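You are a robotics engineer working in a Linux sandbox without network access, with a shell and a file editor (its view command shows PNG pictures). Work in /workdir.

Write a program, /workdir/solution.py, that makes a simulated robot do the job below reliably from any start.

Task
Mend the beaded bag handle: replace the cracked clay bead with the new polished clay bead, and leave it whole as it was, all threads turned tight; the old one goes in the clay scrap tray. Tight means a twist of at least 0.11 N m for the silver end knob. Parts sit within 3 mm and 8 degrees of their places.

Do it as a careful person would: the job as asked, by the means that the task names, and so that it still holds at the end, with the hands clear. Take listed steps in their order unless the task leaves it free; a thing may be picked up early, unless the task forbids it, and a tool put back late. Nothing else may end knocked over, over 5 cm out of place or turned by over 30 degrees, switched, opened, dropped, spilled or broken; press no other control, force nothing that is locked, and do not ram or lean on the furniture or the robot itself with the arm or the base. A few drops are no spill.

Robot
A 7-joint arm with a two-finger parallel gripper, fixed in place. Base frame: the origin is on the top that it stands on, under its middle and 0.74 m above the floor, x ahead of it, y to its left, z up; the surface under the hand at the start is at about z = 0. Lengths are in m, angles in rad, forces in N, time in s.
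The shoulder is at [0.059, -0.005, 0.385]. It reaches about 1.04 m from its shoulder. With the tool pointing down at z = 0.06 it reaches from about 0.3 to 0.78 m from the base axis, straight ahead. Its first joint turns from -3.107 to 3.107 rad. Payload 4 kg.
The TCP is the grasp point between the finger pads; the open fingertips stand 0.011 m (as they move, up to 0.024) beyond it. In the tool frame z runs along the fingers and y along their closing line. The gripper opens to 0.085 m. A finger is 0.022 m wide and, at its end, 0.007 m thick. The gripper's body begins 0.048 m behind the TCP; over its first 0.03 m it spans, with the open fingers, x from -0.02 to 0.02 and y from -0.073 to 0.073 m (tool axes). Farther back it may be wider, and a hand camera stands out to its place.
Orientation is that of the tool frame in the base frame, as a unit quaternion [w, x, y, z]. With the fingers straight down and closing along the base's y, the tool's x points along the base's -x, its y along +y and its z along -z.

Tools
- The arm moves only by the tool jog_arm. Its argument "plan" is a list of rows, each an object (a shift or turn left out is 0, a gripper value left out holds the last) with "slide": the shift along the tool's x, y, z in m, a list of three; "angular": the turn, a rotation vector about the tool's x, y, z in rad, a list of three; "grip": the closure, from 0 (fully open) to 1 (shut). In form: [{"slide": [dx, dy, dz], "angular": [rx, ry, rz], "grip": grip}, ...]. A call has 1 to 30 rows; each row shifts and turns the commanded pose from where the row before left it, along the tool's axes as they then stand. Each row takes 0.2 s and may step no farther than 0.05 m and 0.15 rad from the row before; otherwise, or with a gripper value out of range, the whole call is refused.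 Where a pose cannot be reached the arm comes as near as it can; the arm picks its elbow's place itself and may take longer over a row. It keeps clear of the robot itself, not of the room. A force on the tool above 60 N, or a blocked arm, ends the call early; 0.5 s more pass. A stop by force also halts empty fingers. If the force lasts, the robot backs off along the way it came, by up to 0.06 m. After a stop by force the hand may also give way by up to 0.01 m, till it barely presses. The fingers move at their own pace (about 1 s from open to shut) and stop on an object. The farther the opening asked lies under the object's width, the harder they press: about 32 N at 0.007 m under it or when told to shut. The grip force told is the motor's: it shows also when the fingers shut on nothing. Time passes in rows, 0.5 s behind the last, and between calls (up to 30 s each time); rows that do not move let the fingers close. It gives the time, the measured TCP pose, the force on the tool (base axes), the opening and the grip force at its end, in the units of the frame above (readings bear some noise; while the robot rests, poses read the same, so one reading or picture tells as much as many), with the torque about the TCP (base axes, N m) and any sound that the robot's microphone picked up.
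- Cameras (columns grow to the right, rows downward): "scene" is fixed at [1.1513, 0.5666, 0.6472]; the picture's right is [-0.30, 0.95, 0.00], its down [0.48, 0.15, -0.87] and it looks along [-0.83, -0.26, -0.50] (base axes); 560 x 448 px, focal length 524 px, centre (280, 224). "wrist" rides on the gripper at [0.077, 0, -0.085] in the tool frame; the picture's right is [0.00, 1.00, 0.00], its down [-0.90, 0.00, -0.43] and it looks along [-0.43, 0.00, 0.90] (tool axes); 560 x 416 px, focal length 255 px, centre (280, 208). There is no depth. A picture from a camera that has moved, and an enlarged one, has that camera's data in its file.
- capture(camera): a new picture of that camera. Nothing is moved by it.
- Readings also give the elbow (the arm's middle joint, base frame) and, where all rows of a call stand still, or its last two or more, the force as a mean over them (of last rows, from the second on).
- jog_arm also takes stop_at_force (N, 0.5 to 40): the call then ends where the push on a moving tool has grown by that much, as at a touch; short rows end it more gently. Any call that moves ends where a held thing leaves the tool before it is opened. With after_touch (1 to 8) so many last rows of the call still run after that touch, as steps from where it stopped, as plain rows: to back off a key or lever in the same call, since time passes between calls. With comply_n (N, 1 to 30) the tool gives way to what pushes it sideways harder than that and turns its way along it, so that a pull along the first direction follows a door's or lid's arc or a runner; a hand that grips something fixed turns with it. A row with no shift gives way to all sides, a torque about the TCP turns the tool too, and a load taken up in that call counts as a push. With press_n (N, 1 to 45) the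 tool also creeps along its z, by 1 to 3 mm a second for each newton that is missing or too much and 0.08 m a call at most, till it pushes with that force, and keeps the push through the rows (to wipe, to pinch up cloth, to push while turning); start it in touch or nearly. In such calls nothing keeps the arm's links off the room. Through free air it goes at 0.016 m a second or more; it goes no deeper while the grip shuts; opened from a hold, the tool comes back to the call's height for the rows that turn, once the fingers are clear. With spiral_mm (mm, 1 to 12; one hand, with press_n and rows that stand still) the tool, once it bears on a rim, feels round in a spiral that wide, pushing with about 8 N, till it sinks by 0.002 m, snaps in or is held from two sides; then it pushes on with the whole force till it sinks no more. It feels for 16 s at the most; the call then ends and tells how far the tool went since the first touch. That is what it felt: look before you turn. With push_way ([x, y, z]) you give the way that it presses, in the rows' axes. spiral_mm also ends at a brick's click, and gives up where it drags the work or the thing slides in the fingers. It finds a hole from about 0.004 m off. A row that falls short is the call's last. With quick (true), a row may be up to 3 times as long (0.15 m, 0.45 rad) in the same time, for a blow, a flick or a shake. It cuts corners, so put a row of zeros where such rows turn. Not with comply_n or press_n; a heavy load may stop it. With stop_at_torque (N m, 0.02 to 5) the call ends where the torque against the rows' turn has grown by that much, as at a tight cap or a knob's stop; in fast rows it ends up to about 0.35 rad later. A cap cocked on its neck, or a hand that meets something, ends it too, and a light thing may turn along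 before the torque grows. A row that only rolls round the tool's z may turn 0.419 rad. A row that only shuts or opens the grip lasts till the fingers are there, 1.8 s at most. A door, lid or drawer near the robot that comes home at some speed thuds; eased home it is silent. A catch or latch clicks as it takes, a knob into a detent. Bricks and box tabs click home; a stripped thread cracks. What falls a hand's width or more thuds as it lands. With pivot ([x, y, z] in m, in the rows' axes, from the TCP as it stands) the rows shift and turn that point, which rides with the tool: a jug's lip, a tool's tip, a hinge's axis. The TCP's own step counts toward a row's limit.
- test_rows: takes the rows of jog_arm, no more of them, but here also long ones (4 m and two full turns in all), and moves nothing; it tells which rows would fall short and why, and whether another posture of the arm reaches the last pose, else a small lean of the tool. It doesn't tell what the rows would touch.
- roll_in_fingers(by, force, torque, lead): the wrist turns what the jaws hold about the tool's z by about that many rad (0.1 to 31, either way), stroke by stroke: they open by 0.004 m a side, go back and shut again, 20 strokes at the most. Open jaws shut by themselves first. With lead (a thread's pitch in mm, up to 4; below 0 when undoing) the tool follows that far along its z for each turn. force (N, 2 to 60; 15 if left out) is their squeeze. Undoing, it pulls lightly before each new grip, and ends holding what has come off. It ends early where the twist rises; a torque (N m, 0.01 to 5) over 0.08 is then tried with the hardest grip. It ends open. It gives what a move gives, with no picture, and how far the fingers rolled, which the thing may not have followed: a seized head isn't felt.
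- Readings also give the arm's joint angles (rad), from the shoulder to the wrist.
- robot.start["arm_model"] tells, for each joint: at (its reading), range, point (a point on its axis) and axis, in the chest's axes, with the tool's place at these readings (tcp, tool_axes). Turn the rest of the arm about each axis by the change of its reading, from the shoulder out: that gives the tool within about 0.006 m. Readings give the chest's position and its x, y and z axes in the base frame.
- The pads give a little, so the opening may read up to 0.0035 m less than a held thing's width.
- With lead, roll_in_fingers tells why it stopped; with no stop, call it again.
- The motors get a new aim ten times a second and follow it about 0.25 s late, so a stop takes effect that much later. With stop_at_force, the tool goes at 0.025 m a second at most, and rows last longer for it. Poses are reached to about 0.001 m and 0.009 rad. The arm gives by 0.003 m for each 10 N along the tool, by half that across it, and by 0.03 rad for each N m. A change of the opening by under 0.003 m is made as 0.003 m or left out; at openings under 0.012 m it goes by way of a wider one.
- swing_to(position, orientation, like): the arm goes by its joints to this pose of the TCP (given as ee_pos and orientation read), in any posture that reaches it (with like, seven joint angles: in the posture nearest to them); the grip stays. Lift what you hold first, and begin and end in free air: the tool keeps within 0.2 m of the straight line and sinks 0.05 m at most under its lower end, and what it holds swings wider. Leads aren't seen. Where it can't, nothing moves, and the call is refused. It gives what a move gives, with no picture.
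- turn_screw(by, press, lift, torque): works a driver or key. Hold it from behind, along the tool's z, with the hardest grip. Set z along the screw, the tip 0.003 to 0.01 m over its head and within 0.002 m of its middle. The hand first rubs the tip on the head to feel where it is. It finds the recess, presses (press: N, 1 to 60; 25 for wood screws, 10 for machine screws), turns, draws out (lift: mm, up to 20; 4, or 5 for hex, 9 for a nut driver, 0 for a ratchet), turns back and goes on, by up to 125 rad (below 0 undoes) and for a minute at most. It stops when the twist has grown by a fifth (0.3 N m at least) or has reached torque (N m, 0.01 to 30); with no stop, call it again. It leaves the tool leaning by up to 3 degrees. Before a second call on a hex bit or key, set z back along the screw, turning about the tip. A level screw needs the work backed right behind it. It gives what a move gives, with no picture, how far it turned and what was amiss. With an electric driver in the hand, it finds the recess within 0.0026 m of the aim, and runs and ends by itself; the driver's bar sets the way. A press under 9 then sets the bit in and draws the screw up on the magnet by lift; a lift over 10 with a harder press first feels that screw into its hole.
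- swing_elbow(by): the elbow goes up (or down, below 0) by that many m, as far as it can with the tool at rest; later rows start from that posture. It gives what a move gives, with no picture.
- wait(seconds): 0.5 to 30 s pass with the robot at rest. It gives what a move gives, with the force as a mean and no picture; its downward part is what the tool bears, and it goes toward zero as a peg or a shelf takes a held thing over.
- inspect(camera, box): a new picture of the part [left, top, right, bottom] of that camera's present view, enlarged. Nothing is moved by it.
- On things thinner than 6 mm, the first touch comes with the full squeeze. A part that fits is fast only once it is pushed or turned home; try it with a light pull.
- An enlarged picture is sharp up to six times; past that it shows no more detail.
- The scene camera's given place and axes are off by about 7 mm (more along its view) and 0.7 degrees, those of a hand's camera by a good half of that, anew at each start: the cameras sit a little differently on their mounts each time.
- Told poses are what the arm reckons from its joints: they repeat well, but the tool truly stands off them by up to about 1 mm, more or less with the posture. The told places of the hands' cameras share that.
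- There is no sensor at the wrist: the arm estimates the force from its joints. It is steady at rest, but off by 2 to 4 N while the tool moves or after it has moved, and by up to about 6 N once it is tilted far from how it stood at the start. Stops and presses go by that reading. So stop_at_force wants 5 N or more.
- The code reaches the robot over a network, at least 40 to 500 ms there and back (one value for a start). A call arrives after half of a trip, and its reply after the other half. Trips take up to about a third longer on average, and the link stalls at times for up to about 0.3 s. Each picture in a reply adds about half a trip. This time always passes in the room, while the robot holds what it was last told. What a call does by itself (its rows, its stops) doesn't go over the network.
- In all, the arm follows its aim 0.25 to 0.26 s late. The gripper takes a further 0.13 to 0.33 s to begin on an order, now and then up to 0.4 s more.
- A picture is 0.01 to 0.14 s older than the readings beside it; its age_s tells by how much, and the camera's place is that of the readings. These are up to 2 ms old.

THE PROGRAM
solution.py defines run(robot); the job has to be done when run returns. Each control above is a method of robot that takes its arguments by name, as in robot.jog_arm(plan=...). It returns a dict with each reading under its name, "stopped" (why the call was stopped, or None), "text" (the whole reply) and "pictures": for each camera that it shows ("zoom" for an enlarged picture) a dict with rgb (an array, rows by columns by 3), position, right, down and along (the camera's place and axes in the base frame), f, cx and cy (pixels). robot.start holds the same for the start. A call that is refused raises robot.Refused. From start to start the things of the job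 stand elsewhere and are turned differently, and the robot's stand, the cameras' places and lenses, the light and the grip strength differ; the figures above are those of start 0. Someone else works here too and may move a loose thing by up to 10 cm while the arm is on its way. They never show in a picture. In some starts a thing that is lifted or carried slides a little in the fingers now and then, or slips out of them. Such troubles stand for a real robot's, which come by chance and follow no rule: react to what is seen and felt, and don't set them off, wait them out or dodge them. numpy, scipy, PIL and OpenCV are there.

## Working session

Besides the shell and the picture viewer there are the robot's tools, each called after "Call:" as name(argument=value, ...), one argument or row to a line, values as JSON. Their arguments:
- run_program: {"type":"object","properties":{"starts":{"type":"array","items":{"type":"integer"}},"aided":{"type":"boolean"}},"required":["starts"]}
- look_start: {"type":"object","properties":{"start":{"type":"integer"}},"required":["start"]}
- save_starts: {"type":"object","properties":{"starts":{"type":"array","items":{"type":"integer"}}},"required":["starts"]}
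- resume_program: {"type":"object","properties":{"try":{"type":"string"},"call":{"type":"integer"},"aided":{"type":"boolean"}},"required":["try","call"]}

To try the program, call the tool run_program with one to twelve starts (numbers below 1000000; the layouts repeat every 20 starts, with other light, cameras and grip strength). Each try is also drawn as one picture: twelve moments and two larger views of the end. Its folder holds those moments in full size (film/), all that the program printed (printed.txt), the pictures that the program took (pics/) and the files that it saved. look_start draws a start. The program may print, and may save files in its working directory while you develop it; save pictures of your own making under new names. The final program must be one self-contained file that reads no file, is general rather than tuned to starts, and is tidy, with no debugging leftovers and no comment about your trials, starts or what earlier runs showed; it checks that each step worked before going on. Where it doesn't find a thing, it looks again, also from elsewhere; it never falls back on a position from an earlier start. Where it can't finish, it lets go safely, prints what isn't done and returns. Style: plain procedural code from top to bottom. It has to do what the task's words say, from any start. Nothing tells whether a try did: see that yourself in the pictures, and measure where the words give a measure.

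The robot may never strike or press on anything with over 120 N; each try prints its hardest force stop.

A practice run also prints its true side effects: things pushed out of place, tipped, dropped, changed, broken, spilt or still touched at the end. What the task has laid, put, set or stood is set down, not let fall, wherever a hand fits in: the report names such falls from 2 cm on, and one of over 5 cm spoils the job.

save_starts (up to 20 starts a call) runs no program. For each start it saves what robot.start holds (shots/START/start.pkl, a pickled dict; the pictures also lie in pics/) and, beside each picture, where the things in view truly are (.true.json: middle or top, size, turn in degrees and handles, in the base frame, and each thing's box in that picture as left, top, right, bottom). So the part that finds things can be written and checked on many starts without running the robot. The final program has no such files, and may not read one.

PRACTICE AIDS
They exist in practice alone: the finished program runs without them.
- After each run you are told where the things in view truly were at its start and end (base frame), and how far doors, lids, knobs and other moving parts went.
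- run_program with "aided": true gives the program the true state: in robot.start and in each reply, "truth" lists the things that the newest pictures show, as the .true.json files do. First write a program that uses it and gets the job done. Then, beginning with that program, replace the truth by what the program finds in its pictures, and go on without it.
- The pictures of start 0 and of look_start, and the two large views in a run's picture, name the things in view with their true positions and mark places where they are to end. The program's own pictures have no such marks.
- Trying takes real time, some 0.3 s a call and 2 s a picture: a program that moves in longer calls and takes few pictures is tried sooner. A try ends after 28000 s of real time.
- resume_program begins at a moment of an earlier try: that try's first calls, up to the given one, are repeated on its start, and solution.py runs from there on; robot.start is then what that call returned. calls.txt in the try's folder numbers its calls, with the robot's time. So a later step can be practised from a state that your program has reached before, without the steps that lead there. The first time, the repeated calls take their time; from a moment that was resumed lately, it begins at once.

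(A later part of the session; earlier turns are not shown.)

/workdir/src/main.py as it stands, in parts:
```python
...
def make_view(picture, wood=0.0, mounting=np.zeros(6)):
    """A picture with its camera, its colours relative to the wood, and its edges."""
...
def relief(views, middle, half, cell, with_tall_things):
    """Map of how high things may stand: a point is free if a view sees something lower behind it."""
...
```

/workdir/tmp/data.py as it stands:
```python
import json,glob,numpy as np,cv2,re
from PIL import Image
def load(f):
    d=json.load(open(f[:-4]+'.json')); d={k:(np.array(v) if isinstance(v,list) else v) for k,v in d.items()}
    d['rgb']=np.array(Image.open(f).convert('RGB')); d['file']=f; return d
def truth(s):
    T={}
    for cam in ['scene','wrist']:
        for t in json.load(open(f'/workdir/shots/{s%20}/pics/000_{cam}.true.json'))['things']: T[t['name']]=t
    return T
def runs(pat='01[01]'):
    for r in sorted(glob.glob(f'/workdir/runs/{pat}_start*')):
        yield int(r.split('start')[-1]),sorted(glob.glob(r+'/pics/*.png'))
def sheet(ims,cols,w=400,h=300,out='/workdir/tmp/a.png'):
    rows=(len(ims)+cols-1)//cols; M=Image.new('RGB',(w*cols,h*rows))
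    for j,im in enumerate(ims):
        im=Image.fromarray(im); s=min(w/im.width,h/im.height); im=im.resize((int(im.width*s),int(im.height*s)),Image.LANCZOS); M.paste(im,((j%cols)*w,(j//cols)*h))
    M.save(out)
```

```bash
cd /workdir/runs; ls 013_start0; grep -a -v -E "TRUE|colour_inside|in_reach.*True" 013_start0/log.txt | cut -c1-230 | sed -n '1,200p' | awk 'NR>28' | head -75
```

```text
calls.txt
film
film.png
log.txt
pics
printed.txt
solution.py
 320.7 c69 set_down([0.4964,0.2782,0.]) -> None | p[0.4971,0.2785,0.2489] w0.0343 f[0.1,0.1,0.6]
 320.7 c69 persist(amber bead) -> None | p[0.4971,0.2785,0.2489] w0.0343 f[0.1,0.1,0.6]
 329.8 c74 feel_to([0.3924,0.3142,0.1655,0.7572,0.]) -> False | p[0.3925,0.3141,0.164] w0.0422 f[-0.3,0.7,1.]
 331.8 c75 close_on(turquoise bead [0.3924,0.3142,0.1655,0.7572,0.]) -> True | p[0.3925,0.3141,0.1643] w0.0257 f[-0.3,0.7,1.2]
 335.8 c77 pick_up(turquoise bead) -> None | p[0.3926,0.315,0.2493] w0.0257 f[-0.2,-0.2,0.2]
 335.8 c77 free_spot() -> [0.4284,0.4182,0.] | p[0.3926,0.315,0.2493] w0.0257 f[-0.2,-0.2,0.2]
 335.8 c78 best_pose(turquoise bead) -> [0.4284,0.4182,0.0243,0.8486,-0.] | p[0.3926,0.315,0.2493] w0.0257 f[-0.2,-0.2,0.2]
 342.6 c81 feel_to([0.4284,0.4182,0.0163,0.8486,-0.]) -> True | p[0.4287,0.4186,0.0245] w0.0257 f[-1.7,-0.2,0.8]
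 346.6 c83 set_down([0.4284,0.4182,0.]) -> None | p[0.4282,0.4178,0.2494] w0.0363 f[1.3,-0.3,1.2]
 346.6 c83 persist(turquoise bead) -> None | p[0.4282,0.4178,0.2494] w0.0363 f[1.3,-0.3,1.2]
 356.7 c88 feel_to([0.3924,0.3142,0.1545,0.7572,0.]) -> False | p[0.392,0.3145,0.1547] w0.0393 f[0.,0.5,1.6]
 358.8 c89 close_on(spacer [0.3924,0.3142,0.1545,0.7572,0.]) -> True | p[0.3921,0.3148,0.1559] w0.0215 f[0.2,0.2,3.2]
 363.9 c91 pick_up(spacer) -> None | p[0.392,0.3143,0.2508] w0.0215 f[0.7,2.,1.5]
 363.9 c91 free_spot() -> [0.4964,0.3502,0.] | p[0.392,0.3143,0.2508] w0.0215 f[0.7,2.,1.5]
 363.9 c92 best_pose(spacer) -> [0.4966,0.3503,0.0269,0.6762,0.] | p[0.392,0.3143,0.2508] w0.0215 f[0.7,2.,1.5]
 370.7 c95 feel_to([0.4966,0.3503,0.0189,0.6762,0.]) -> True | p[0.4961,0.3504,0.0286] w0.0215 f[-0.4,0.7,1.8]
 375.6 c97 set_down([0.4964,0.3502,0.]) -> None | p[0.4965,0.3504,0.2498] w0.0327 f[-0.1,0.,0.7]
 375.6 c97 persist(spacer) -> None | p[0.4965,0.3504,0.2498] w0.0327 f[-0.1,0.,0.7]
 388.3 c103 feel_to([0.3878,0.3099,0.1309,0.7572,0.4]) -> False | p[0.3888,0.3109,0.1327] w0.0479 f[-0.1,1.1,0.4]
 390.4 c104 close_on(cracked bead [0.3878,0.3099,0.1309,0.7572,0.4]) -> True | p[0.3888,0.311,0.1326] w0.0304 f[0.6,-0.7,3.8]
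 395.8 c106 pick_up(cracked bead) -> None | p[0.3887,0.3106,0.2519] w0.0304 f[0.2,-0.6,0.1]
 404.6 c112 tray_in() -> [0.5566,0.4875,0.005] | p[0.5463,0.4775,0.2522] w0.0304 f[-0.6,0.1,0.6]
 404.6 c113 best_pose(cracked bead) -> [0.5531,0.4841,0.0346,0.7762,0.4] | p[0.5463,0.4775,0.2522] w0.0304 f[-0.6,0.1,0.6]
 408.1 c114 set_down([0.5566,0.4875,0.005]) !! Setback('the arm did not get where it was sent') | p[0.5547,0.4851,0.2529] w0.0304 f[-0.4,0.9,-0.4]
 417.0 c120 tray_in() -> [0.5566,0.4875,0.005] | p[0.5449,0.4763,0.249] w0.0304 f[-0.4,0.2,-0.1]
 417.0 c121 best_pose(cracked bead) -> [0.5531,0.4841,0.0346,0.7762,0.4] | p[0.5449,0.4763,0.249] w0.0304 f[-0.4,0.2,-0.1]
 425.7 c124 feel_to([0.5531,0.4841,0.0266,0.7762,0.4]) -> True | p[0.5531,0.484,0.0349] w0.0304 f[-0.6,-0.4,1.7]
 428.9 c126 set_down([0.5566,0.4875,0.005]) -> None | p[0.5522,0.4833,0.2502] w0.0413 f[0.7,0.5,-1.4]
 438.4 c132 fit_part(cracked bead [0.5566,0.4874,0.018]) -> (0.503 [0.5565,0.4871,0.018] [0.,0.,1.]) | p[0.5452,0.4761,0.25] w0.0413 f[0.8,0.2,1.2]
 438.4 c132 examine(cracked bead [0.5566,0.4874,0.018]) -> ([0.5566,0.4874,0.018] [0.,0.,1.]) | p[0.5452,0.4761,0.25] w0.0413 f[0.8,0.2,1.2]
 445.4 c137 tray_in() -> [0.5566,0.4875,0.005] | p[0.5448,0.4761,0.2499] w0.0413 f[0.2,0.3,0.2]
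 445.4 c137 persist(cracked bead) -> None | p[0.5448,0.4761,0.2499] w0.0413 f[0.2,0.3,0.2]
 454.8 c143 fit_part(polished bead [0.1815,0.3968,0.0124]) -> (0.649 [0.1814,0.3966,0.0117] [0.,0.,1.]) | p[0.1809,0.3971,0.2505] w0.0413 f[0.8,-0.3,1.2]
 454.8 c143 examine(polished bead [0.1815,0.3968,0.0124]) -> ([0.1815,0.3968,0.0124] [0.,0.,1.]) | p[0.1809,0.3971,0.2505] w0.0413 f[0.8,-0.3,1.2]
 454.8 c144 best_pose(polished bead) -> [0.1815,0.3968,0.0289,0.2237,0.] | p[0.1809,0.3971,0.2505] w0.0413 f[0.8,-0.3,1.2]
 466.5 c148 feel_to([0.1815,0.3968,0.0289,0.2237,0.]) -> False | p[0.181,0.396,0.029] w0.0472 f[-0.2,0.4,0.2]
 468.5 c149 close_on(polished bead [0.1815,0.3968,0.0289,0.2237,0.]) -> True | p[0.181,0.3959,0.0292] w0.0307 f[-0.2,0.3,0.3]
 471.1 c150 pick_up(polished bead) -> None | p[0.1807,0.3974,0.2491] w0.0307 f[1.8,0.8,0.]
 478.1 c153 feel_to([0.3919,0.3137,0.2033,0.7572,0.]) -> False | p[0.3911,0.3133,0.2035] w0.0307 f[0.7,1.3,1.1]
 483.3 c154 feel_to([0.3919,0.3137,0.139,0.7572,0.]) -> False | p[0.3918,0.3132,0.14] w0.0307 f[-0.1,3.4,-0.2]
 486.6 c156 thread_bead() -> None | p[0.3916,0.3133,0.2499] w0.0416 f[0.6,0.3,-0.3]
 486.6 c156 persist(polished bead) -> None | p[0.3916,0.3133,0.2499] w0.0416 f[0.6,0.3,-0.3]
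 496.5 c162 fit_part(spacer [0.4959,0.3502,0.0055]) -> (0.531 [0.4962,0.3504,0.0051] [0.,0.,1.]) | p[0.495,0.3497,0.2502] w0.0416 f[-0.7,-0.1,-0.6]
 496.5 c162 examine(spacer [0.4959,0.3502,0.0055]) -> ([0.4959,0.3502,0.0055] [0.,0.,1.]) | p[0.495,0.3497,0.2502] w0.0416 f[-0.7,-0.1,-0.6]
 496.5 c163 best_pose(spacer) -> [0.4959,0.3502,0.0255,0.6769,0.] | p[0.495,0.3497,0.2502] w0.0416 f[-0.7,-0.1,-0.6]
 506.5 c167 feel_to([0.4959,0.3502,0.0255,0.6769,0.]) -> False | p[0.4952,0.3486,0.0263] w0.0389 f[0.4,1.8,0.9]
 508.5 c168 close_on(spacer [0.4959,0.3502,0.0255,0.6769,0.]) -> True | p[0.4953,0.3487,0.0266] w0.0215 f[0.4,2.,1.1]
 508.5 c169 STOP jog_arm stopped in row 6: the held thing left the tool; the commanded pose is now the measured one | p[0.4953,0.3487,0.0266] w0.0215 f[0.4,2.,1.1]
 510.6 c169 pick_up(spacer) !! Setback('it slipped out of the fingers') | p[0.495,0.3485,0.2509] w0.0112 f[-0.8,0.5,0.2]
 526.2 c178 survey([0.3924,0.3142,0.]) -> ({} {} {}) | p[0.3924,0.3141,0.4209] w0.0139 f[-0.3,0.3,-0.3]
 526.2 c178 candidates(spacer) -> ([0.7043,0.2765,0.016] [0.4193,0.2879,0.016] [0.2179,0.4551,0.016]) | p[0.3924,0.3141,0.4209] w0.0139 f[-0.3,0.3,-0.3]
 535.9 c184 fit_part(spacer [0.7043,0.2765,0.016]) -> (0.468 [0.7074,0.2794,0.0053] [0.,0.,1.]) | p[0.6848,0.2687,0.2493] w0.0139 f[-0.2,1.3,-0.7]
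 535.9 c184 examine(spacer [0.7043,0.2765,0.016]) -> ([0.7074,0.2794,0.0053] [0.,0.,1.]) | p[0.6848,0.2687,0.2493] w0.0139 f[-0.2,1.3,-0.7]
 535.9 c185 best_pose(spacer) -> [0.7074,0.2794,0.0253,0.4074,0.] | p[0.6848,0.2687,0.2493] w0.0139 f[-0.2,1.3,-0.7]
 545.9 c189 feel_to([0.7074,0.2794,0.0253,0.4074,0.]) -> False | p[0.7074,0.2798,0.0251] w0.0393 f[-0.6,0.2,0.3]
 547.8 c190 close_on(spacer [0.7074,0.2794,0.0253,0.4074,0.]) -> True | p[0.7073,0.2797,0.0249] w0.0224 f[-0.6,0.3,0.3]
 549.9 c191 pick_up(spacer) -> None | p[0.7074,0.279,0.2502] w0.0224 f[-0.5,0.7,0.6]
 556.0 c194 feel_to([0.3924,0.3142,0.1986,0.7572,0.]) -> False | p[0.3919,0.3134,0.1994] w0.0224 f[0.2,1.7,1.2]
 559.9 c195 feel_to([0.3924,0.3142,0.1511,0.7572,0.]) -> False | p[0.392,0.3138,0.1537] w0.0224 f[0.3,0.6,5.8]
 563.1 c197 thread_bead() -> None | p[0.3921,0.3128,0.2506] w0.0333 f[0.5,0.4,0.2]
 563.1 c197 persist(spacer) -> None | p[0.3921,0.3128,0.2506] w0.0333 f[0.5,0.4,0.2]
 571.7 c203 fit_part(turquoise bead [0.4287,0.4186,0.01]) -> (0.589 [0.4285,0.4183,0.0097] [0.,0.,1.]) | p[0.428,0.4181,0.25] w0.0333 f[0.2,-0.5,-0.7]
 571.7 c203 examine(turquoise bead [0.4287,0.4186,0.01]) -> ([0.4287,0.4186,0.01] [0.,0.,1.]) | p[0.428,0.4181,0.25] w0.0333 f[0.2,-0.5,-0.7]
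 571.7 c204 best_pose(turquoise bead) -> [0.4287,0.4186,0.0255,0.8487,0.] | p[0.428,0.4181,0.25] w0.0333 f[0.2,-0.5,-0.7]
 581.5 c208 feel_to([0.4287,0.4186,0.0255,0.8487,0.]) -> False | p[0.4278,0.4178,0.0262] w0.0422 f[0.,1.3,1.6]
 584.3 c210 close_on(turquoise bead [0.4287,0.4186,0.0255,0.8487,0.]) -> False | p[0.4277,0.4177,0.0261] w0.0422 f[0.1,1.3,1.5]
 584.3 c210 pick_up(turquoise bead) !! Setback('the fingers did not close on it') | p[0.4277,0.4177,0.0261] w0.0422 f[0.1,1.3,1.5]
 596.5 c217 fit_part(turquoise bead [0.4287,0.4186,0.01]) -> (0.043 [0.4287,0.4264,0.0169] [-0.6774,0.7356,0.]) | p[0.4281,0.4177,0.2504] w0.0422 f[-0.6,0.4,1.]
 596.5 c217 examine(turquoise bead [0.4287,0.4186,0.01]) -> None | p[0.4281,0.4177,0.2504] w0.0422 f[-0.6,0.4,1.]
 611.5 c226 survey([0.3924,0.3142,0.]) -> ({} {} {}) | p[0.3924,0.3132,0.4201] w0.0422 f[0.,1.8,-0.4]
 611.5 c226 candidates(turquoise bead) -> ([0.3458,0.3607,0.016]) | p[0.3924,0.3132,0.4201] w0.0422 f[0.,1.8,-0.4]
 622.9 c232 fit_part(turquoise bead [0.3458,0.3607,0.016]) -> (0.597 [0.3469,0.3607,0.0107] [0.,0.,1.]) | p[0.3462,0.3598,0.2507] w0.0422 f[-1.4,0.8,-1.1]
 622.9 c232 examine(turquoise bead [0.3458,0.3607,0.016]) -> ([0.3469,0.3607,0.0107] [0.,0.,1.]) | p[0.3462,0.3598,0.2507] w0.0422 f[-1.4,0.8,-1.1]
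 622.9 c233 best_pose(turquoise bead) -> [0.3469,0.3607,0.0262,1.9488,0.] | p[0.3462,0.3598,0.2507] w0.0422 f[-1.4,0.8,-1.1]
 632.4 c237 feel_to([0.3469,0.3607,0.0262,1.9488,0.]) -> True | p[0.3466,0.3601,0.0434] w0.0422 f[-0.2,0.5,0.2]
```

```bash
cd /workdir/runs && grep -a -v -E "TRUE|colour_inside|in_reach.*True" 013_start0/log.txt | cut -c1-200 | tail -32 | head -14; echo; grep -a -v -E "TRUE|colour_inside|in_reach.*True" 013_start11/log.txt | cut -c1-260 | awk '$1>445' | head -24; echo; grep -a -E "roll_knob|start_thread|spiral|STOP roll" 013_start1/log.txt | cut -c1-200 | head -22; grep -a -E "roll_knob|start_thread|spiral" 013_start{9,16,19}/log.txt | cut -c1-190
```

```text
 611.5 c226 candidates(turquoise bead) -> ([0.3458,0.3607,0.016]) | p[0.3924,0.3132,0.4201] w0.0422 f[0.,1.8,-0.4]
 622.9 c232 fit_part(turquoise bead [0.3458,0.3607,0.016]) -> (0.597 [0.3469,0.3607,0.0107] [0.,0.,1.]) | p[0.3462,0.3598,0.2507] w0.0422 f[-1.4,0.8,-1.1]
 622.9 c232 examine(turquoise bead [0.3458,0.3607,0.016]) -> ([0.3469,0.3607,0.0107] [0.,0.,1.]) | p[0.3462,0.3598,0.2507] w0.0422 f[-1.4,0.8,-1.1]
 622.9 c233 best_pose(turquoise bead) -> [0.3469,0.3607,0.0262,1.9488,0.] | p[0.3462,0.3598,0.2507] w0.0422 f[-1.4,0.8,-1.1]
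 632.4 c237 feel_to([0.3469,0.3607,0.0262,1.9488,0.]) -> True | p[0.3466,0.3601,0.0434] w0.0422 f[-0.2,0.5,0.2]
 632.4 c237 close_on(turquoise bead [0.3469,0.3607,0.0262,1.9488,0.]) !! Setback('the hand met something on its way down') | p[0.3466,0.3601,0.0434] w0.0422 f[-0.2,0.5,0.2]
 632.4 c237 pick_up(turquoise bead) !! Setback('the hand met something on its way down') | p[0.3466,0.3601,0.0434] w0.0422 f[-0.2,0.5,0.2]
 643.8 c244 fit_part(turquoise bead [0.3469,0.3607,0.0107]) -> (0.590 [0.3468,0.3607,0.0098] [0.,0.,1.]) | p[0.3466,0.3597,0.2496] w0.0422 f[1.2,0.7,0.3]
 643.8 c244 examine(turquoise bead [0.3469,0.3607,0.0107]) -> ([0.3469,0.3607,0.0107] [0.,0.,1.]) | p[0.3466,0.3597,0.2496] w0.0422 f[1.2,0.7,0.3]
 643.8 c245 best_pose(turquoise bead) -> [0.3469,0.3607,0.0262,1.9488,0.] | p[0.3466,0.3597,0.2496] w0.0422 f[1.2,0.7,0.3]
 651.9 c249 feel_to([0.3469,0.3607,0.0262,1.9488,0.]) -> True | p[0.3468,0.3607,0.0438] w0.0422 f[-0.3,2.,1.8]
 651.9 c249 close_on(turquoise bead [0.3469,0.3607,0.0262,1.9488,0.]) !! Setback('the hand met something on its way down') | p[0.3468,0.3607,0.0438] w0.0422 f[-0.3,2.,1.8]
 651.9 c249 pick_up(turquoise bead) !! Setback('the hand met something on its way down') | p[0.3468,0.3607,0.0438] w0.0422 f[-0.3,2.,1.8]
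 663.5 c256 fit_part(turquoise bead [0.3469,0.3607,0.0107]) -> (0.611 [0.3465,0.3607,0.01] [0.,0.,1.]) | p[0.347,0.3594,0.2507] w0.0422 f[-0.8,1.,1.6]

 456.8 c153 feel_to([0.4424,0.0653,0.0299,-2.276,-0.6]) -> False | p[0.4437,0.0665,0.0299] w0.0475 f[1.5,-0.1,2.]
 458.8 c154 close_on(polished bead [0.4424,0.0653,0.0299,-2.276,-0.6]) -> True | p[0.4437,0.0664,0.0302] w0.0310 f[1.4,0.,2.2]
 460.8 c155 pick_up(polished bead) -> None | p[0.4434,0.0659,0.251] w0.0310 f[1.4,-0.8,-0.3]
 460.8 c155 free_spot() -> [0.4064,0.1659,0.] | p[0.4434,0.0659,0.251] w0.0310 f[1.4,-0.8,-0.3]
 460.8 c156 would fall short: row 7, 8, 9, 10 (row 7: joint 4 at its end (1 is at the shoulder); short by 0.007 m and 0.209 rad; no clear posture reaches the last pose from here; it does with the tool turned by [ | p[0.4434,0.0659,0.251] w0.0310 f[1.4,-0.8,-0.
 460.8 c156 in_reach([0.3917,0.1588,0.0169,0.4466,1.]) -> False | p[0.4434,0.0659,0.251] w0.0310 f[1.4,-0.8,-0.3]
 460.8 c157 would fall short: row 7, 8, 9, 10 (row 7: joint 4 at its end (1 is at the shoulder); short by 0.011 m and 0.367 rad; another posture of the arm reaches the last pose) | p[0.4434,0.0659,0.251] w0.0310 f[1.4,-0.8,-0.3]
 460.8 c157 in_reach([0.3944,0.1548,0.0169,0.7466,1.]) -> False | p[0.4434,0.0659,0.251] w0.0310 f[1.4,-0.8,-0.3]
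 460.8 c158 would fall short: row 7, 8, 9 (row 7: joint 4 at its end (1 is at the shoulder); short by 0.016 m and 0.436 rad; another posture of the arm reaches the last pose) | p[0.4434,0.0659,0.251] w0.0310 f[1.4,-0.8,-0.3]
 460.8 c158 in_reach([0.3903,0.1635,0.0169,0.1466,1.]) -> False | p[0.4434,0.0659,0.251] w0.0310 f[1.4,-0.8,-0.3]
 460.8 c159 would fall short: row 8, 9 (row 8: joint 4, 7 at its end (1 is at the shoulder); short by 0.114 m and 0.035 rad; another posture of the arm reaches the last pose) | p[0.4434,0.0659,0.251] w0.0310 f[1.4,-0.8,-0.3]
 460.8 c159 in_reach([0.3903,0.1684,0.0169,-0.1534,1.]) -> False | p[0.4434,0.0659,0.251] w0.0310 f[1.4,-0.8,-0.3]
 460.8 c160 would fall short: row 8 (row 8: the arm would meet the robot's body; short by 0.063 m and 0.0 rad; another posture of the arm reaches the last pose) | p[0.4434,0.0659,0.251] w0.0310 f[1.4,-0.8,-0.3]
 460.8 c160 in_reach([0.3917,0.173,0.0169,-0.4534,1.]) -> False | p[0.4434,0.0659,0.251] w0.0310 f[1.4,-0.8,-0.3]
 460.8 c161 would fall short: row 8 (row 8: joint 4 at its end (1 is at the shoulder); short by 0.011 m and 0.436 rad; another posture of the arm reaches the last pose) | p[0.4434,0.0659,0.251] w0.0310 f[1.4,-0.8,-0.3]
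 460.8 c161 in_reach([0.4028,0.15,0.0169,1.3466,1.]) -> False | p[0.4434,0.0659,0.251] w0.0310 f[1.4,-0.8,-0.3]
 460.8 c162 would fall short: row 8, 9, 10, 11 (row 8: joint 4 at its end (1 is at the shoulder); short by 0.012 m and 0.454 rad; another posture of the arm reaches the last pose) | p[0.4434,0.0659,0.251] w0.0310 f[1.4,-0.8,-0.3]
 460.8 c162 in_reach([0.3982,0.1518,0.0169,1.0466,1.]) -> False | p[0.4434,0.0659,0.251] w0.0310 f[1.4,-0.8,-0.3]
 460.8 c163 best_pose(polished bead) -> [0.3945,0.177,0.0169,-0.7534,1.] | p[0.4434,0.0659,0.251] w0.0310 f[1.4,-0.8,-0.3]
 466.7 c165 STOP jog_arm stopped in row 3: the arm was blocked; the commanded pose is now the measured one | p[0.396,0.1781,0.2506] w0.0310 f[1.5,0.5,-0.6]
 467.9 c165 set_down([0.4064,0.1659,0.]) !! Setback('the arm did not get where it was sent') | p[0.3958,0.1801,0.1914] w0.0310 f[1.9,2.2,2.2]
 467.9 c165 pick_up(polished bead) !! Setback('the arm did not get where it was sent') | p[0.3958,0.1801,0.1914] w0.0310 f[1.9,2.2,2.2]
 467.9 c165 free_spot() -> [0.4064,0.1659,0.] | p[0.3958,0.1801,0.1914] w0.0310 f[1.9,2.2,2.2]
 467.9 c166 would fall short: row 3, 4, 5, 6 (row 3: joint 4, 7 at its end (1 is at the shoulder); short by 0.006 m and 0.279 rad; no clear posture reaches the last pose from here; it does with the tool turned by | p[0.3958,0.1801,0.1914] w0.0310 f[1.9,2.2,2.2

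 117.2 c37 roll_knob(0.000) -> ( 12.566) | p[0.4995,-0.1548,0.205] w0.0376 f[-2.6,-1.2,-0.6]
 185.7 c40 roll_knob(0.002) -> ( 12.566) | p[0.4996,-0.1548,0.2078] w0.0376 f[-1.3,-0.8,0.6]
 253.8 c43 roll_knob(0.003) -> ( 12.566) | p[0.4994,-0.1548,0.2084] w0.0376 f[-0.9,-0.2,0.1]
 260.8 c46 STOP roll_in_fingers it has come off its thread and is still held | p[0.4992,-0.1551,0.2084] w0.0408 f[-1.2,-0.1,0.]
 271.4 c46 roll_knob(0.005) -> (it has come off its thread and is still held 3.665) | p[0.4994,-0.1549,0.2137] w0.0248 f[-1.4,-1.3,-0.3]
 687.4 c283 start_thread() -> None | p[0.5002,-0.1538,0.2053] w0.0352 f[-0.2,-0.9,0.4]
 742.6 c285 roll_knob(0.005) -> ( 12.566) | p[0.4992,-0.155,0.2066] w0.0376 f[-0.3,-1.7,0.9]
 799.9 c287 roll_knob(0.003) -> ( 12.566) | p[0.5007,-0.1549,0.2049] w0.0376 f[-1.2,-2.,-0.6]
 805.5 c289 STOP roll_in_fingers the twist at the wrist rose to the torque asked for | p[0.4994,-0.1544,0.205] w0.0376 f[-1.,-1.1,1.]
 865.9 c289 roll_knob(0.001) -> (the twist at the wrist rose to the torque asked for 11.833) | p[0.5001,-0.1557,0.2034] w0.0367 f[-0.6,-0.6,1.6]
 869.4 c291 STOP roll_in_fingers the twist at the wrist rose to the torque asked for | p[0.5006,-0.1538,0.2025] w0.0367 f[-0.4,-1.5,-0.3]
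 882.9 c291 roll_knob(0.000) -> (the twist at the wrist rose to the torque asked for 0.384) | p[0.5,-0.1543,0.2027] w0.0367 f[-0.4,-1.,1.1]
 884.3 c293 STOP roll_in_fingers the twist at the wrist rose to the torque asked for | p[0.4988,-0.1546,0.2026] w0.0367 f[-0.3,-1.2,1.]
 898.4 c293 roll_knob(0.000) -> (the twist at the wrist rose to the torque asked for 0.384) | p[0.5002,-0.1549,0.2025] w0.0367 f[0.1,-1.3,1.]
 899.8 c295 STOP roll_in_fingers the twist at the wrist rose to the torque asked for | p[0.4998,-0.1547,0.203] w0.0367 f[0.4,-2.,1.]
 912.1 c295 roll_knob(0.000) -> (the twist at the wrist rose to the torque asked for 0.000) | p[0.4998,-0.1546,0.2029] w0.0376 f[0.,-1.7,1.1]
 913.0 c297 STOP roll_in_fingers the twist at the wrist rose to the torque asked for | p[0.4998,-0.1545,0.2029] w0.0376 f[-0.2,-1.7,0.9]
 927.1 c297 roll_knob(0.000) -> (the twist at the wrist rose to the torque asked for 0.489) | p[0.4998,-0.1542,0.2028] w0.0367 f[-0.6,-2.1,0.8]
 928.5 c299 STOP roll_in_fingers the twist at the wrist rose to the torque asked for | p[0.4996,-0.1545,0.2025] w0.0367 f[-0.4,-1.6,0.8]
 942.5 c299 roll_knob(0.000) -> (the twist at the wrist rose to the torque asked for 0.367) | p[0.5,-0.1543,0.2028] w0.0367 f[-0.1,-1.9,0.8]
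 944.0 c301 STOP roll_in_fingers the twist at the wrist rose to the torque asked for | p[0.4992,-0.1546,0.2023] w0.0367 f[-0.3,-0.5,0.8]
 969.0 c301 roll_knob(0.000) -> (the twist at the wrist rose to the torque asked for 1.536) | p[0.5,-0.1544,0.2021] w0.0372 f[0.5,-1.1,1.4]
013_start9/log.txt: 132.7 c49 roll_knob(0.000) -> ( 12.566) | p[0.3214,0.3846,0.2042] w0.0371 f[-0.3,0.6,0.8]
013_start9/log.txt: 202.1 c52 roll_knob(0.002) -> ( 12.566) | p[0.3216,0.3849,0.2065] w0.0367 f[0.3,-0.5,-0.3]
013_start9/log.txt: 270.1 c55 roll_knob(0.003) -> ( 12.566) | p[0.3213,0.3849,0.2089] w0.0357 f[0.3,-0.9,0.2]
013_start9/log.txt: 287.7 c58 roll_knob(0.005) -> (it has come off its thread and is still held 3.665) | p[0.3219,0.3841,0.2123] w0.0235 f[1.2,-0.5,0.]
013_start9/log.txt: 690.2 c263 start_thread() -> None | p[0.3217,0.3841,0.2064] w0.0347 f[0.,-0.1,1.8]
013_start9/log.txt: 745.8 c265 roll_knob(0.005) -> ( 12.566) | p[0.3214,0.3848,0.2049] w0.0357 f[-0.2,0.2,0.7]
013_start9/log.txt: 802.5 c267 roll_knob(0.003) -> ( 12.566) | p[0.3215,0.3847,0.203] w0.0357 f[0.,0.5,0.8]
013_start9/log.txt: 867.0 c269 roll_knob(0.001) -> (the twist at the wrist rose to the torque asked for 11.833) | p[0.3211,0.385,0.1998] w0.0357 f[1.2,-0.3,1.9]
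013_start9/log.txt: 882.5 c271 roll_knob(0.000) -> (the twist at the wrist rose to the torque asked for 0.035) | p[0.3214,0.3845,0.2012] w0.0367 f[1.4,-0.7,1.2]
013_start9/log.txt: 896.5 c273 roll_knob(0.000) -> (the twist at the wrist rose to the torque asked for 0.035) | p[0.3216,0.3849,0.2028] w0.0367 f[0.8,0.,-1.4]
013_start16/log.txt: 123.9 c49 roll_knob(0.000) -> ( 12.566) | p[0.1047,0.4498,0.2047] w0.0369 f[-1.2,1.5,-0.8]
013_start16/log.txt: 192.1 c52 roll_knob(0.002) -> ( 12.566) | p[0.1047,0.45,0.2062] w0.0360 f[0.2,1.3,0.8]
013_start16/log.txt: 259.3 c55 roll_knob(0.003) -> ( 12.566) | p[0.1043,0.4495,0.208] w0.0360 f[-0.9,0.6,-0.5]
013_start16/log.txt: 276.8 c58 roll_knob(0.005) -> (it has come off its thread and is still held 3.665) | p[0.1044,0.4503,0.2134] w0.0237 f[-0.9,1.3,-1.7]
013_start16/log.txt: 591.6 c234 spiral [0.0002, -0.0012, -0.0005] | p[0.1044,0.4505,0.2094] w0.0237 f[0.2,1.9,0.1]
013_start16/log.txt: 606.5 c238 start_thread() -> None | p[0.1047,0.4497,0.2053] w0.0348 f[-0.6,1.4,-0.8]
013_start16/log.txt: 676.6 c240 roll_knob(0.005) -> ( 12.566) | p[0.1049,0.4502,0.2063] w0.0360 f[-0.9,0.9,-0.4]
013_start16/log.txt: 741.8 c242 roll_knob(0.003) -> ( 12.566) | p[0.1049,0.4496,0.2038] w0.0360 f[-1.1,1.6,-0.8]
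013_start16/log.txt: 802.1 c244 roll_knob(0.001) -> (the twist at the wrist rose to the torque asked for 11.798) | p[0.105,0.45,0.2017] w0.0360 f[0.1,1.6,-0.7]
013_start16/log.txt: 817.9 c246 roll_knob(0.000) -> (the twist at the wrist rose to the torque asked for 0.000) | p[0.1045,0.4499,0.203] w0.0375 f[-1.5,1.4,0.3]
013_start16/log.txt: 832.1 c248 roll_knob(0.000) -> (the twist at the wrist rose to the torque asked for 0.384) | p[0.1046,0.4498,0.2027] w0.0369 f[0.3,0.2,-1.8]
013_start16/log.txt: 847.9 c250 roll_knob(0.000) -> (the twist at the wrist rose to the torque asked for 0.367) | p[0.1045,0.45,0.2031] w0.0369 f[0.,-0.6,-1.2]
013_start16/log.txt: 862.1 c252 roll_knob(0.000) -> (the twist at the wrist rose to the torque asked for 0.367) | p[0.1054,0.4507,0.2026] w0.0372 f[-0.9,0.3,-2.4]
013_start16/log.txt: 876.0 c254 roll_knob(0.000) -> (the twist at the wrist rose to the torque asked for 0.035) | p[0.1048,0.4501,0.2032] w0.0375 f[-0.9,1.1,-1.]
013_start16/log.txt: 890.6 c256 roll_knob(0.000) -> (the twist at the wrist rose to the torque asked for 0.367) | p[0.1048,0.4497,0.2027] w0.0369 f[0.6,0.4,-1.]
013_start16/log.txt: 907.5 c258 roll_knob(0.000) -> (the twist at the wrist rose to the torque asked for 0.785) | p[0.1047,0.4499,0.2034] w0.0369 f[-1.5,0.8,0.]
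013_start16/log.txt: 921.0 c260 roll_knob(0.000) -> (the twist at the wrist rose to the torque asked for 0.017) | p[0.1048,0.4498,0.202] w0.0375 f[0.2,0.8,-0.9]
013_start16/log.txt: 934.2 c262 roll_knob(0.000) -> (the twist at the wrist rose to the torque asked for 0.000) | p[0.1048,0.45,0.2014] w0.0375 f[0.4,0.6,0.4]
013_start19/log.txt: 110.6 c37 roll_knob(0.000) -> ( 12.566) | p[0.2083,-0.4286,0.2039] w0.0373 f[1.8,-0.2,-0.1]
013_start19/log.txt: 181.2 c40 roll_knob(0.002) -> ( 12.566) | p[0.2086,-0.429,0.2058] w0.0370 f[0.8,0.9,0.8]
013_start19/log.txt: 248.0 c43 roll_knob(0.003) -> ( 12.566) | p[0.2085,-0.4282,0.2083] w0.0360 f[1.2,1.8,-2.]
013_start19/log.txt: 265.5 c46 roll_knob(0.005) -> (it has come off its thread and is still held 3.665) | p[0.2087,-0.4282,0.2139] w0.0238 f[-0.9,0.,-1.7]
013_start19/log.txt: 585.5 c224 start_thread() -> None | p[0.2096,-0.431,0.2048] w0.0347 f[-0.2,-0.3,1.6]
013_start19/log.txt: 640.1 c226 roll_knob(0.005) -> ( 12.566) | p[0.2085,-0.4293,0.2045] w0.0356 f[-0.1,0.5,-0.6]
013_start19/log.txt: 695.9 c228 roll_knob(0.003) -> ( 12.566) | p[0.2085,-0.4291,0.2027] w0.0356 f[1.5,-2.,-0.5]
013_start19/log.txt: 759.6 c230 roll_knob(0.001) -> (the twist at the wrist rose to the torque asked for 11.833) | p[0.2093,-0.4285,0.1996] w0.0356 f[0.9,1.2,-0.3]
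013_start19/log.txt: 774.8 c232 roll_knob(0.000) -> (the twist at the wrist rose to the torque asked for 0.035) | p[0.2086,-0.4291,0.2034] w0.0373 f[1.7,-1.,-1.5]
013_start19/log.txt: 788.4 c234 roll_knob(0.000) -> (the twist at the wrist rose to the torque asked for 0.035) | p[0.2087,-0.4284,0.2014] w0.0370 f[1.6,-1.9,0.6]
```

View /workdir/runs/013_start11/film.png

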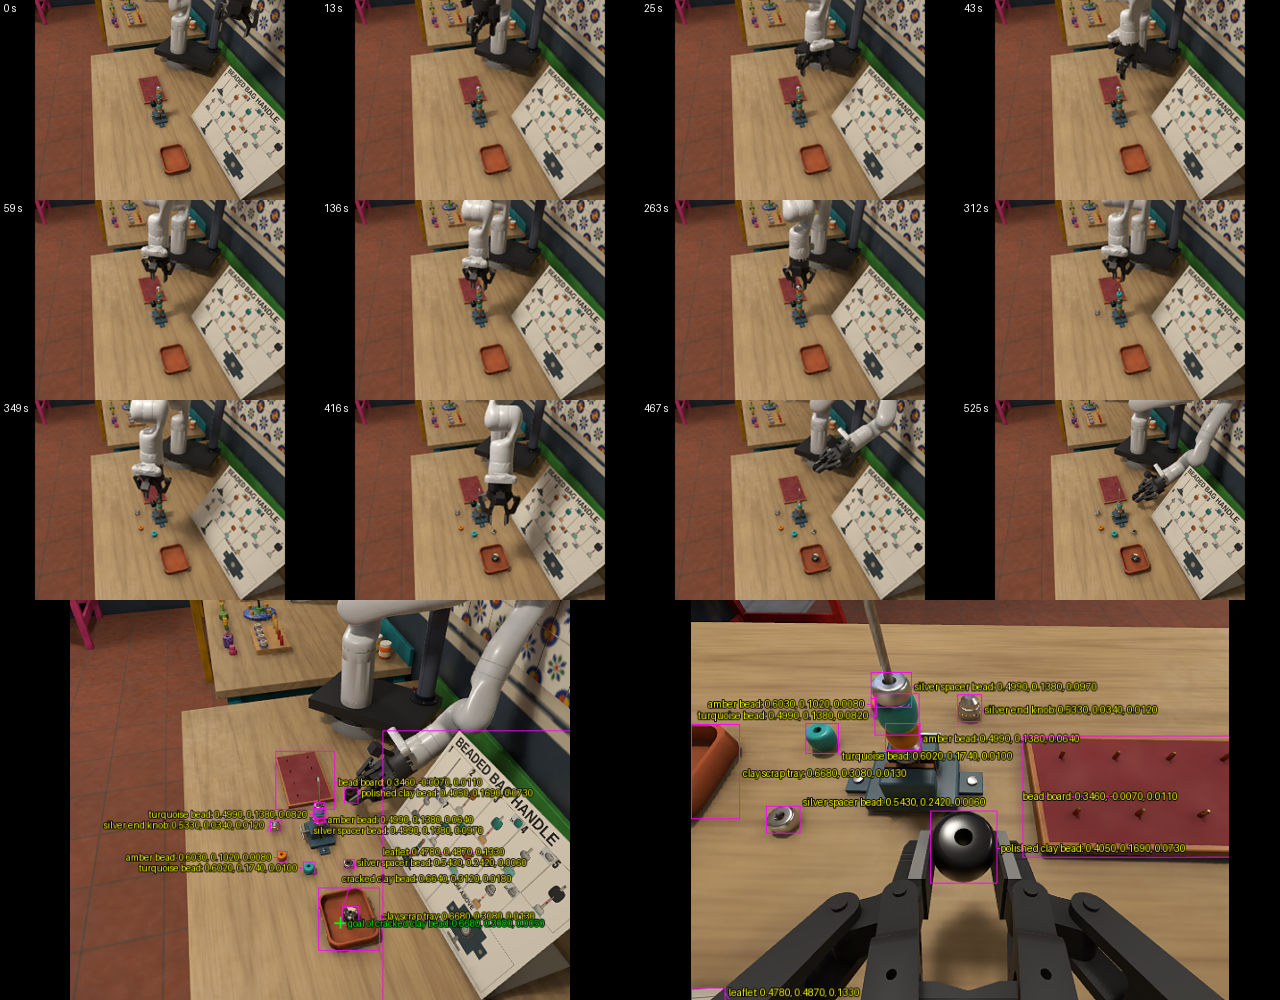

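```bash
cd /workdir/tmp && grep -a -E "fit_rod" ../runs/013_start*/log.txt | cut -c1-200; ls ../runs/013_start0/pics/*.png | tail -4; cat > t4.py <<'E'
import sys,time,pickle; from data import *
exec(open('../src/main.py').read())
def hm(g,top): return cv2.applyColorMap(np.uint8(np.sqrt(g.heights/top).clip(0,1)*255),cv2.COLORMAP_VIRIDIS)[...,::-1].copy()
def setup(run):
    fs=sorted(glob.glob(f'/workdir/runs/{run}/pics/*.png')); L=open(f'/workdir/runs/{run}/log.txt').read()
    m=re.findall(r'fit_rod_and_camera.*-> \((\[.*?\]) (\[.*?\])',L)[-1]; rod,mnt=np.array(eval(m[0])),np.array(eval(m[1]))
    W=[f for f in fs if 'wrist' in f and '000_' not in f][:3]
    wood=np.median([make_view(dict(load(f),rgb=load(f)['rgb'][:222]))['tint'][:,140:420] for f in W],axis=(0,1,2))
    return fs,rod,mnt,wood,L
def wide(f,wood,mnt): p=load(f); p['rgb']=p['rgb'][:222]; return make_view(p,wood,mnt)
if __name__=='__main__':
    fs,rod,mnt,wood,L=setup('013_start0')
    Z=[f for f in fs if 'zoom' in f][-2:]; V=[make_view(load(f),wood,mnt) for f in Z]
    W=[f for f in fs if 'wrist' in f][-3:]
    g=relief([wide(f,wood,mnt) for f in W],rod,.5,.004,True)
    sheet([load(f)['rgb'] for f in Z]+[hm(relief(V,np.array([.3469,.3607,0]),.05,.001,False),.04),hm(g,.28)]+[load(f)['rgb'] for f in W],4,500,400)
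E
python3 t4.py
```

```text
../runs/013_start0/log.txt:  30.3 c22 fit_rod_and_camera([0.393,0.308,0.]) -> ([0.3924,0.3142,0.] [-0.0047,0.0049,-0.0076,0.004,0.0094,-0.0014] 0.308) | p[0.4058,0.3012,0.2501] w0.0851 f[0.1,0.1,0.6]
../runs/013_start1/log.txt:  28.6 c22 fit_rod_and_camera([0.503,-0.1529,0.]) -> ([0.4995,-0.1545,0.] [-0.0023,0.0009,0.0022,-0.0015,0.0002,-0.0005] 0.696) | p[0.5025,-0.1677,0.2501] w0.0852 f[-1.6,0.,
../runs/013_start11/log.txt:  29.1 c22 fit_rod_and_camera([0.486,0.152,0.]) -> ([0.4985,0.1379,0.] [-0.0029,0.0009,0.0001,-0.01,-0.0063,0.0037] 0.460) | p[0.4955,0.1406,0.2507] w0.0853 f[1.8,-0.6,0.]
../runs/013_start11/log.txt:  44.1 c34 fit_rod_and_camera([0.4985,0.1379,0.]) -> ([0.4984,0.1379,0.] [-0.0031,0.0007,0.0005,-0.0093,-0.0065,0.0024] 0.488) | p[0.449,0.1547,0.2501] w0.0853 f[2.6,-1.2,0
../runs/013_start16/log.txt:  26.5 c22 fit_rod_and_camera([0.0956,0.4674,0.]) -> ([0.1046,0.4499,0.] [-0.0051,-0.0007,-0.001,-0.0013,0.0018,0.0017] 0.415) | p[0.1103,0.4715,0.25] w0.0852 f[-0.4,1.5,-1
../runs/013_start16/log.txt:  40.2 c34 fit_rod_and_camera([0.1046,0.4499,0.]) -> ([0.1047,0.4499,0.] [-0.0054,-0.001,-0.0014,0.0003,0.,0.005] 0.292) | p[0.0705,0.4114,0.2497] w0.0852 f[-0.9,1.9,-0.2]
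../runs/013_start19/log.txt:  27.3 c22 fit_rod_and_camera([0.2099,-0.431,0.]) -> ([0.2086,-0.4288,0.] [0.001,0.0043,-0.0012,-0.0035,-0.0056,-0.0003] 0.487) | p[0.2248,-0.3814,0.2498] w0.0851 f[1.2,-0.
../runs/013_start9/log.txt:  30.8 c22 fit_rod_and_camera([0.3233,0.395,0.]) -> ([0.3216,0.3847,0.] [-0.0062,0.0006,0.0011,-0.0074,0.0059,-0.0105] 0.557) | p[0.3372,0.391,0.2499] w0.0853 f[-0.3,0.,1.]
../runs/013_start9/log.txt:  46.0 c34 fit_rod_and_camera([0.3216,0.3847,0.]) -> ([0.3218,0.3848,0.] [-0.0065,0.0001,-0.0004,-0.0039,0.0041,-0.0081] 0.402) | p[0.2724,0.3668,0.2503] w0.0853 f[1.9,-0.2,
../runs/013_start0/pics/294_zoom.png
../runs/013_start0/pics/297_zoom.png
../runs/013_start0/pics/306_zoom.png
../runs/013_start0/pics/309_zoom.png
```

View /workdir/tmp/a.png

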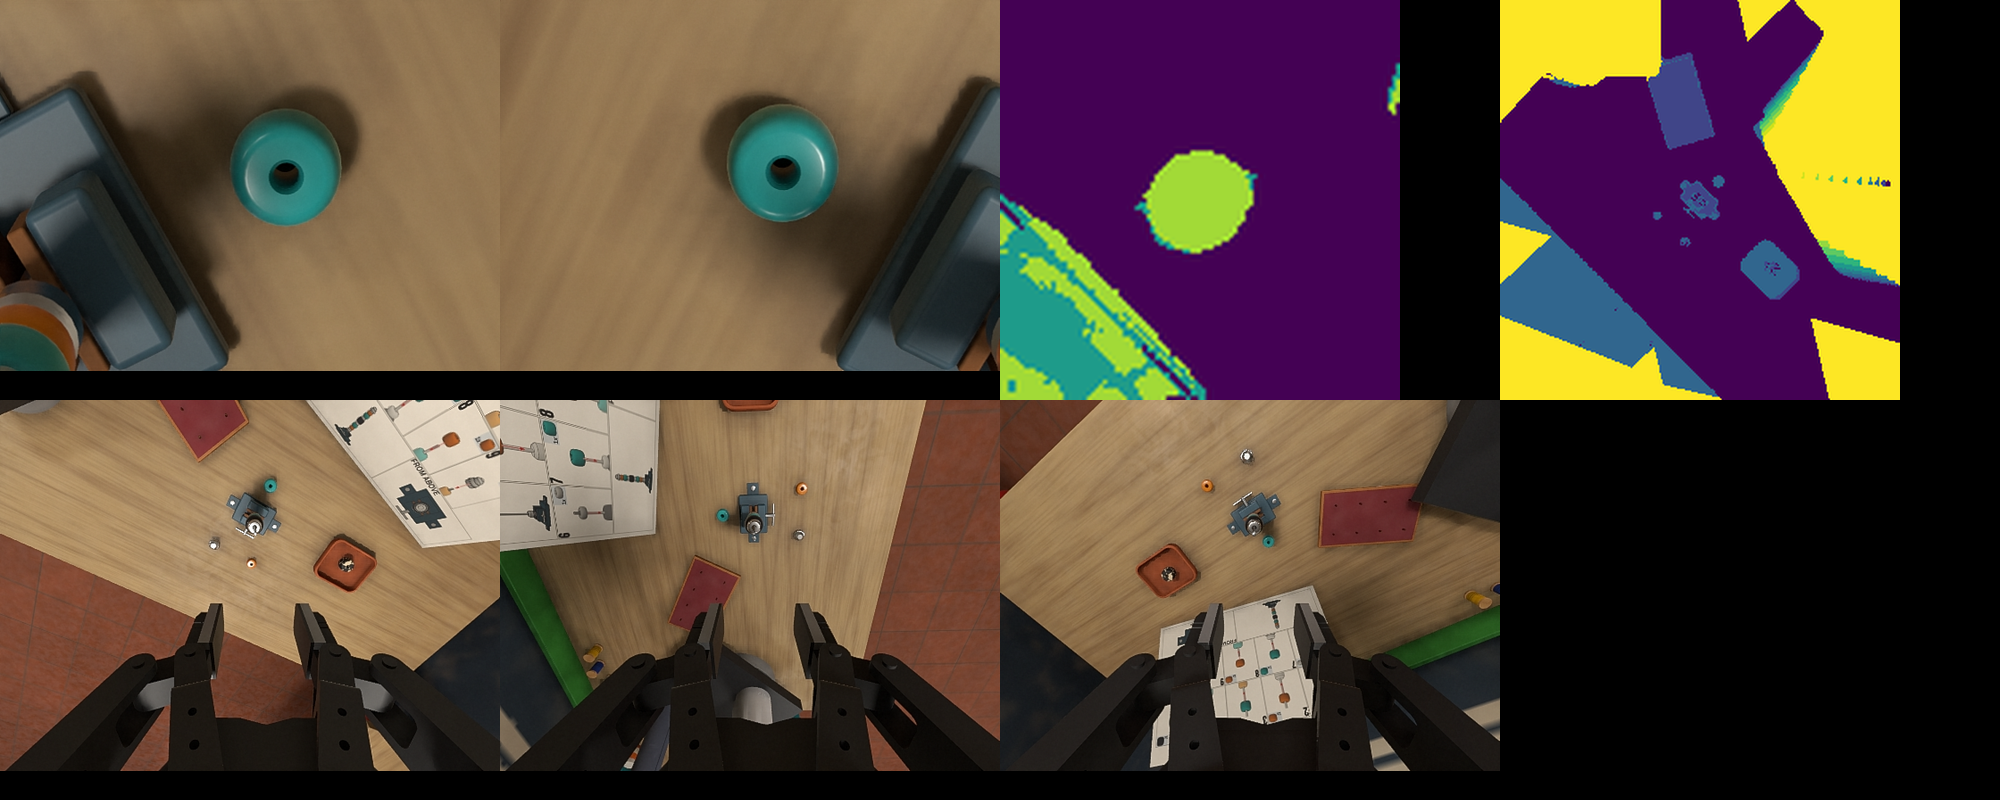

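```bash
cd /workdir/tmp && ls ../runs/013_start0/film; python3 -c "
from data import *
ims=[]
for r,ks in (('013_start0',(3,5,7,8,9,10)),('013_start11',(2,4,9,10)),('013_start16',(4,5))):
    fs=sorted(glob.glob('../runs/%s/film/*.png'%r)); 
    for k in ks: ims.append(np.array(Image.open(fs[k]).convert('RGB'))[:330,100:460])
sheet(ims,4,500,458)"; ls ../runs/006_start17/pics/*scene*
```

```text
00_0s.png
01_14s.png
02_34s.png
03_52s.png
04_188s.png
05_290s.png
06_324s.png
07_387s.png
08_455s.png
09_538s.png
10_634s.png
11_715s.png
../runs/006_start17/pics/055_scene.json
../runs/006_start17/pics/055_scene.png
```

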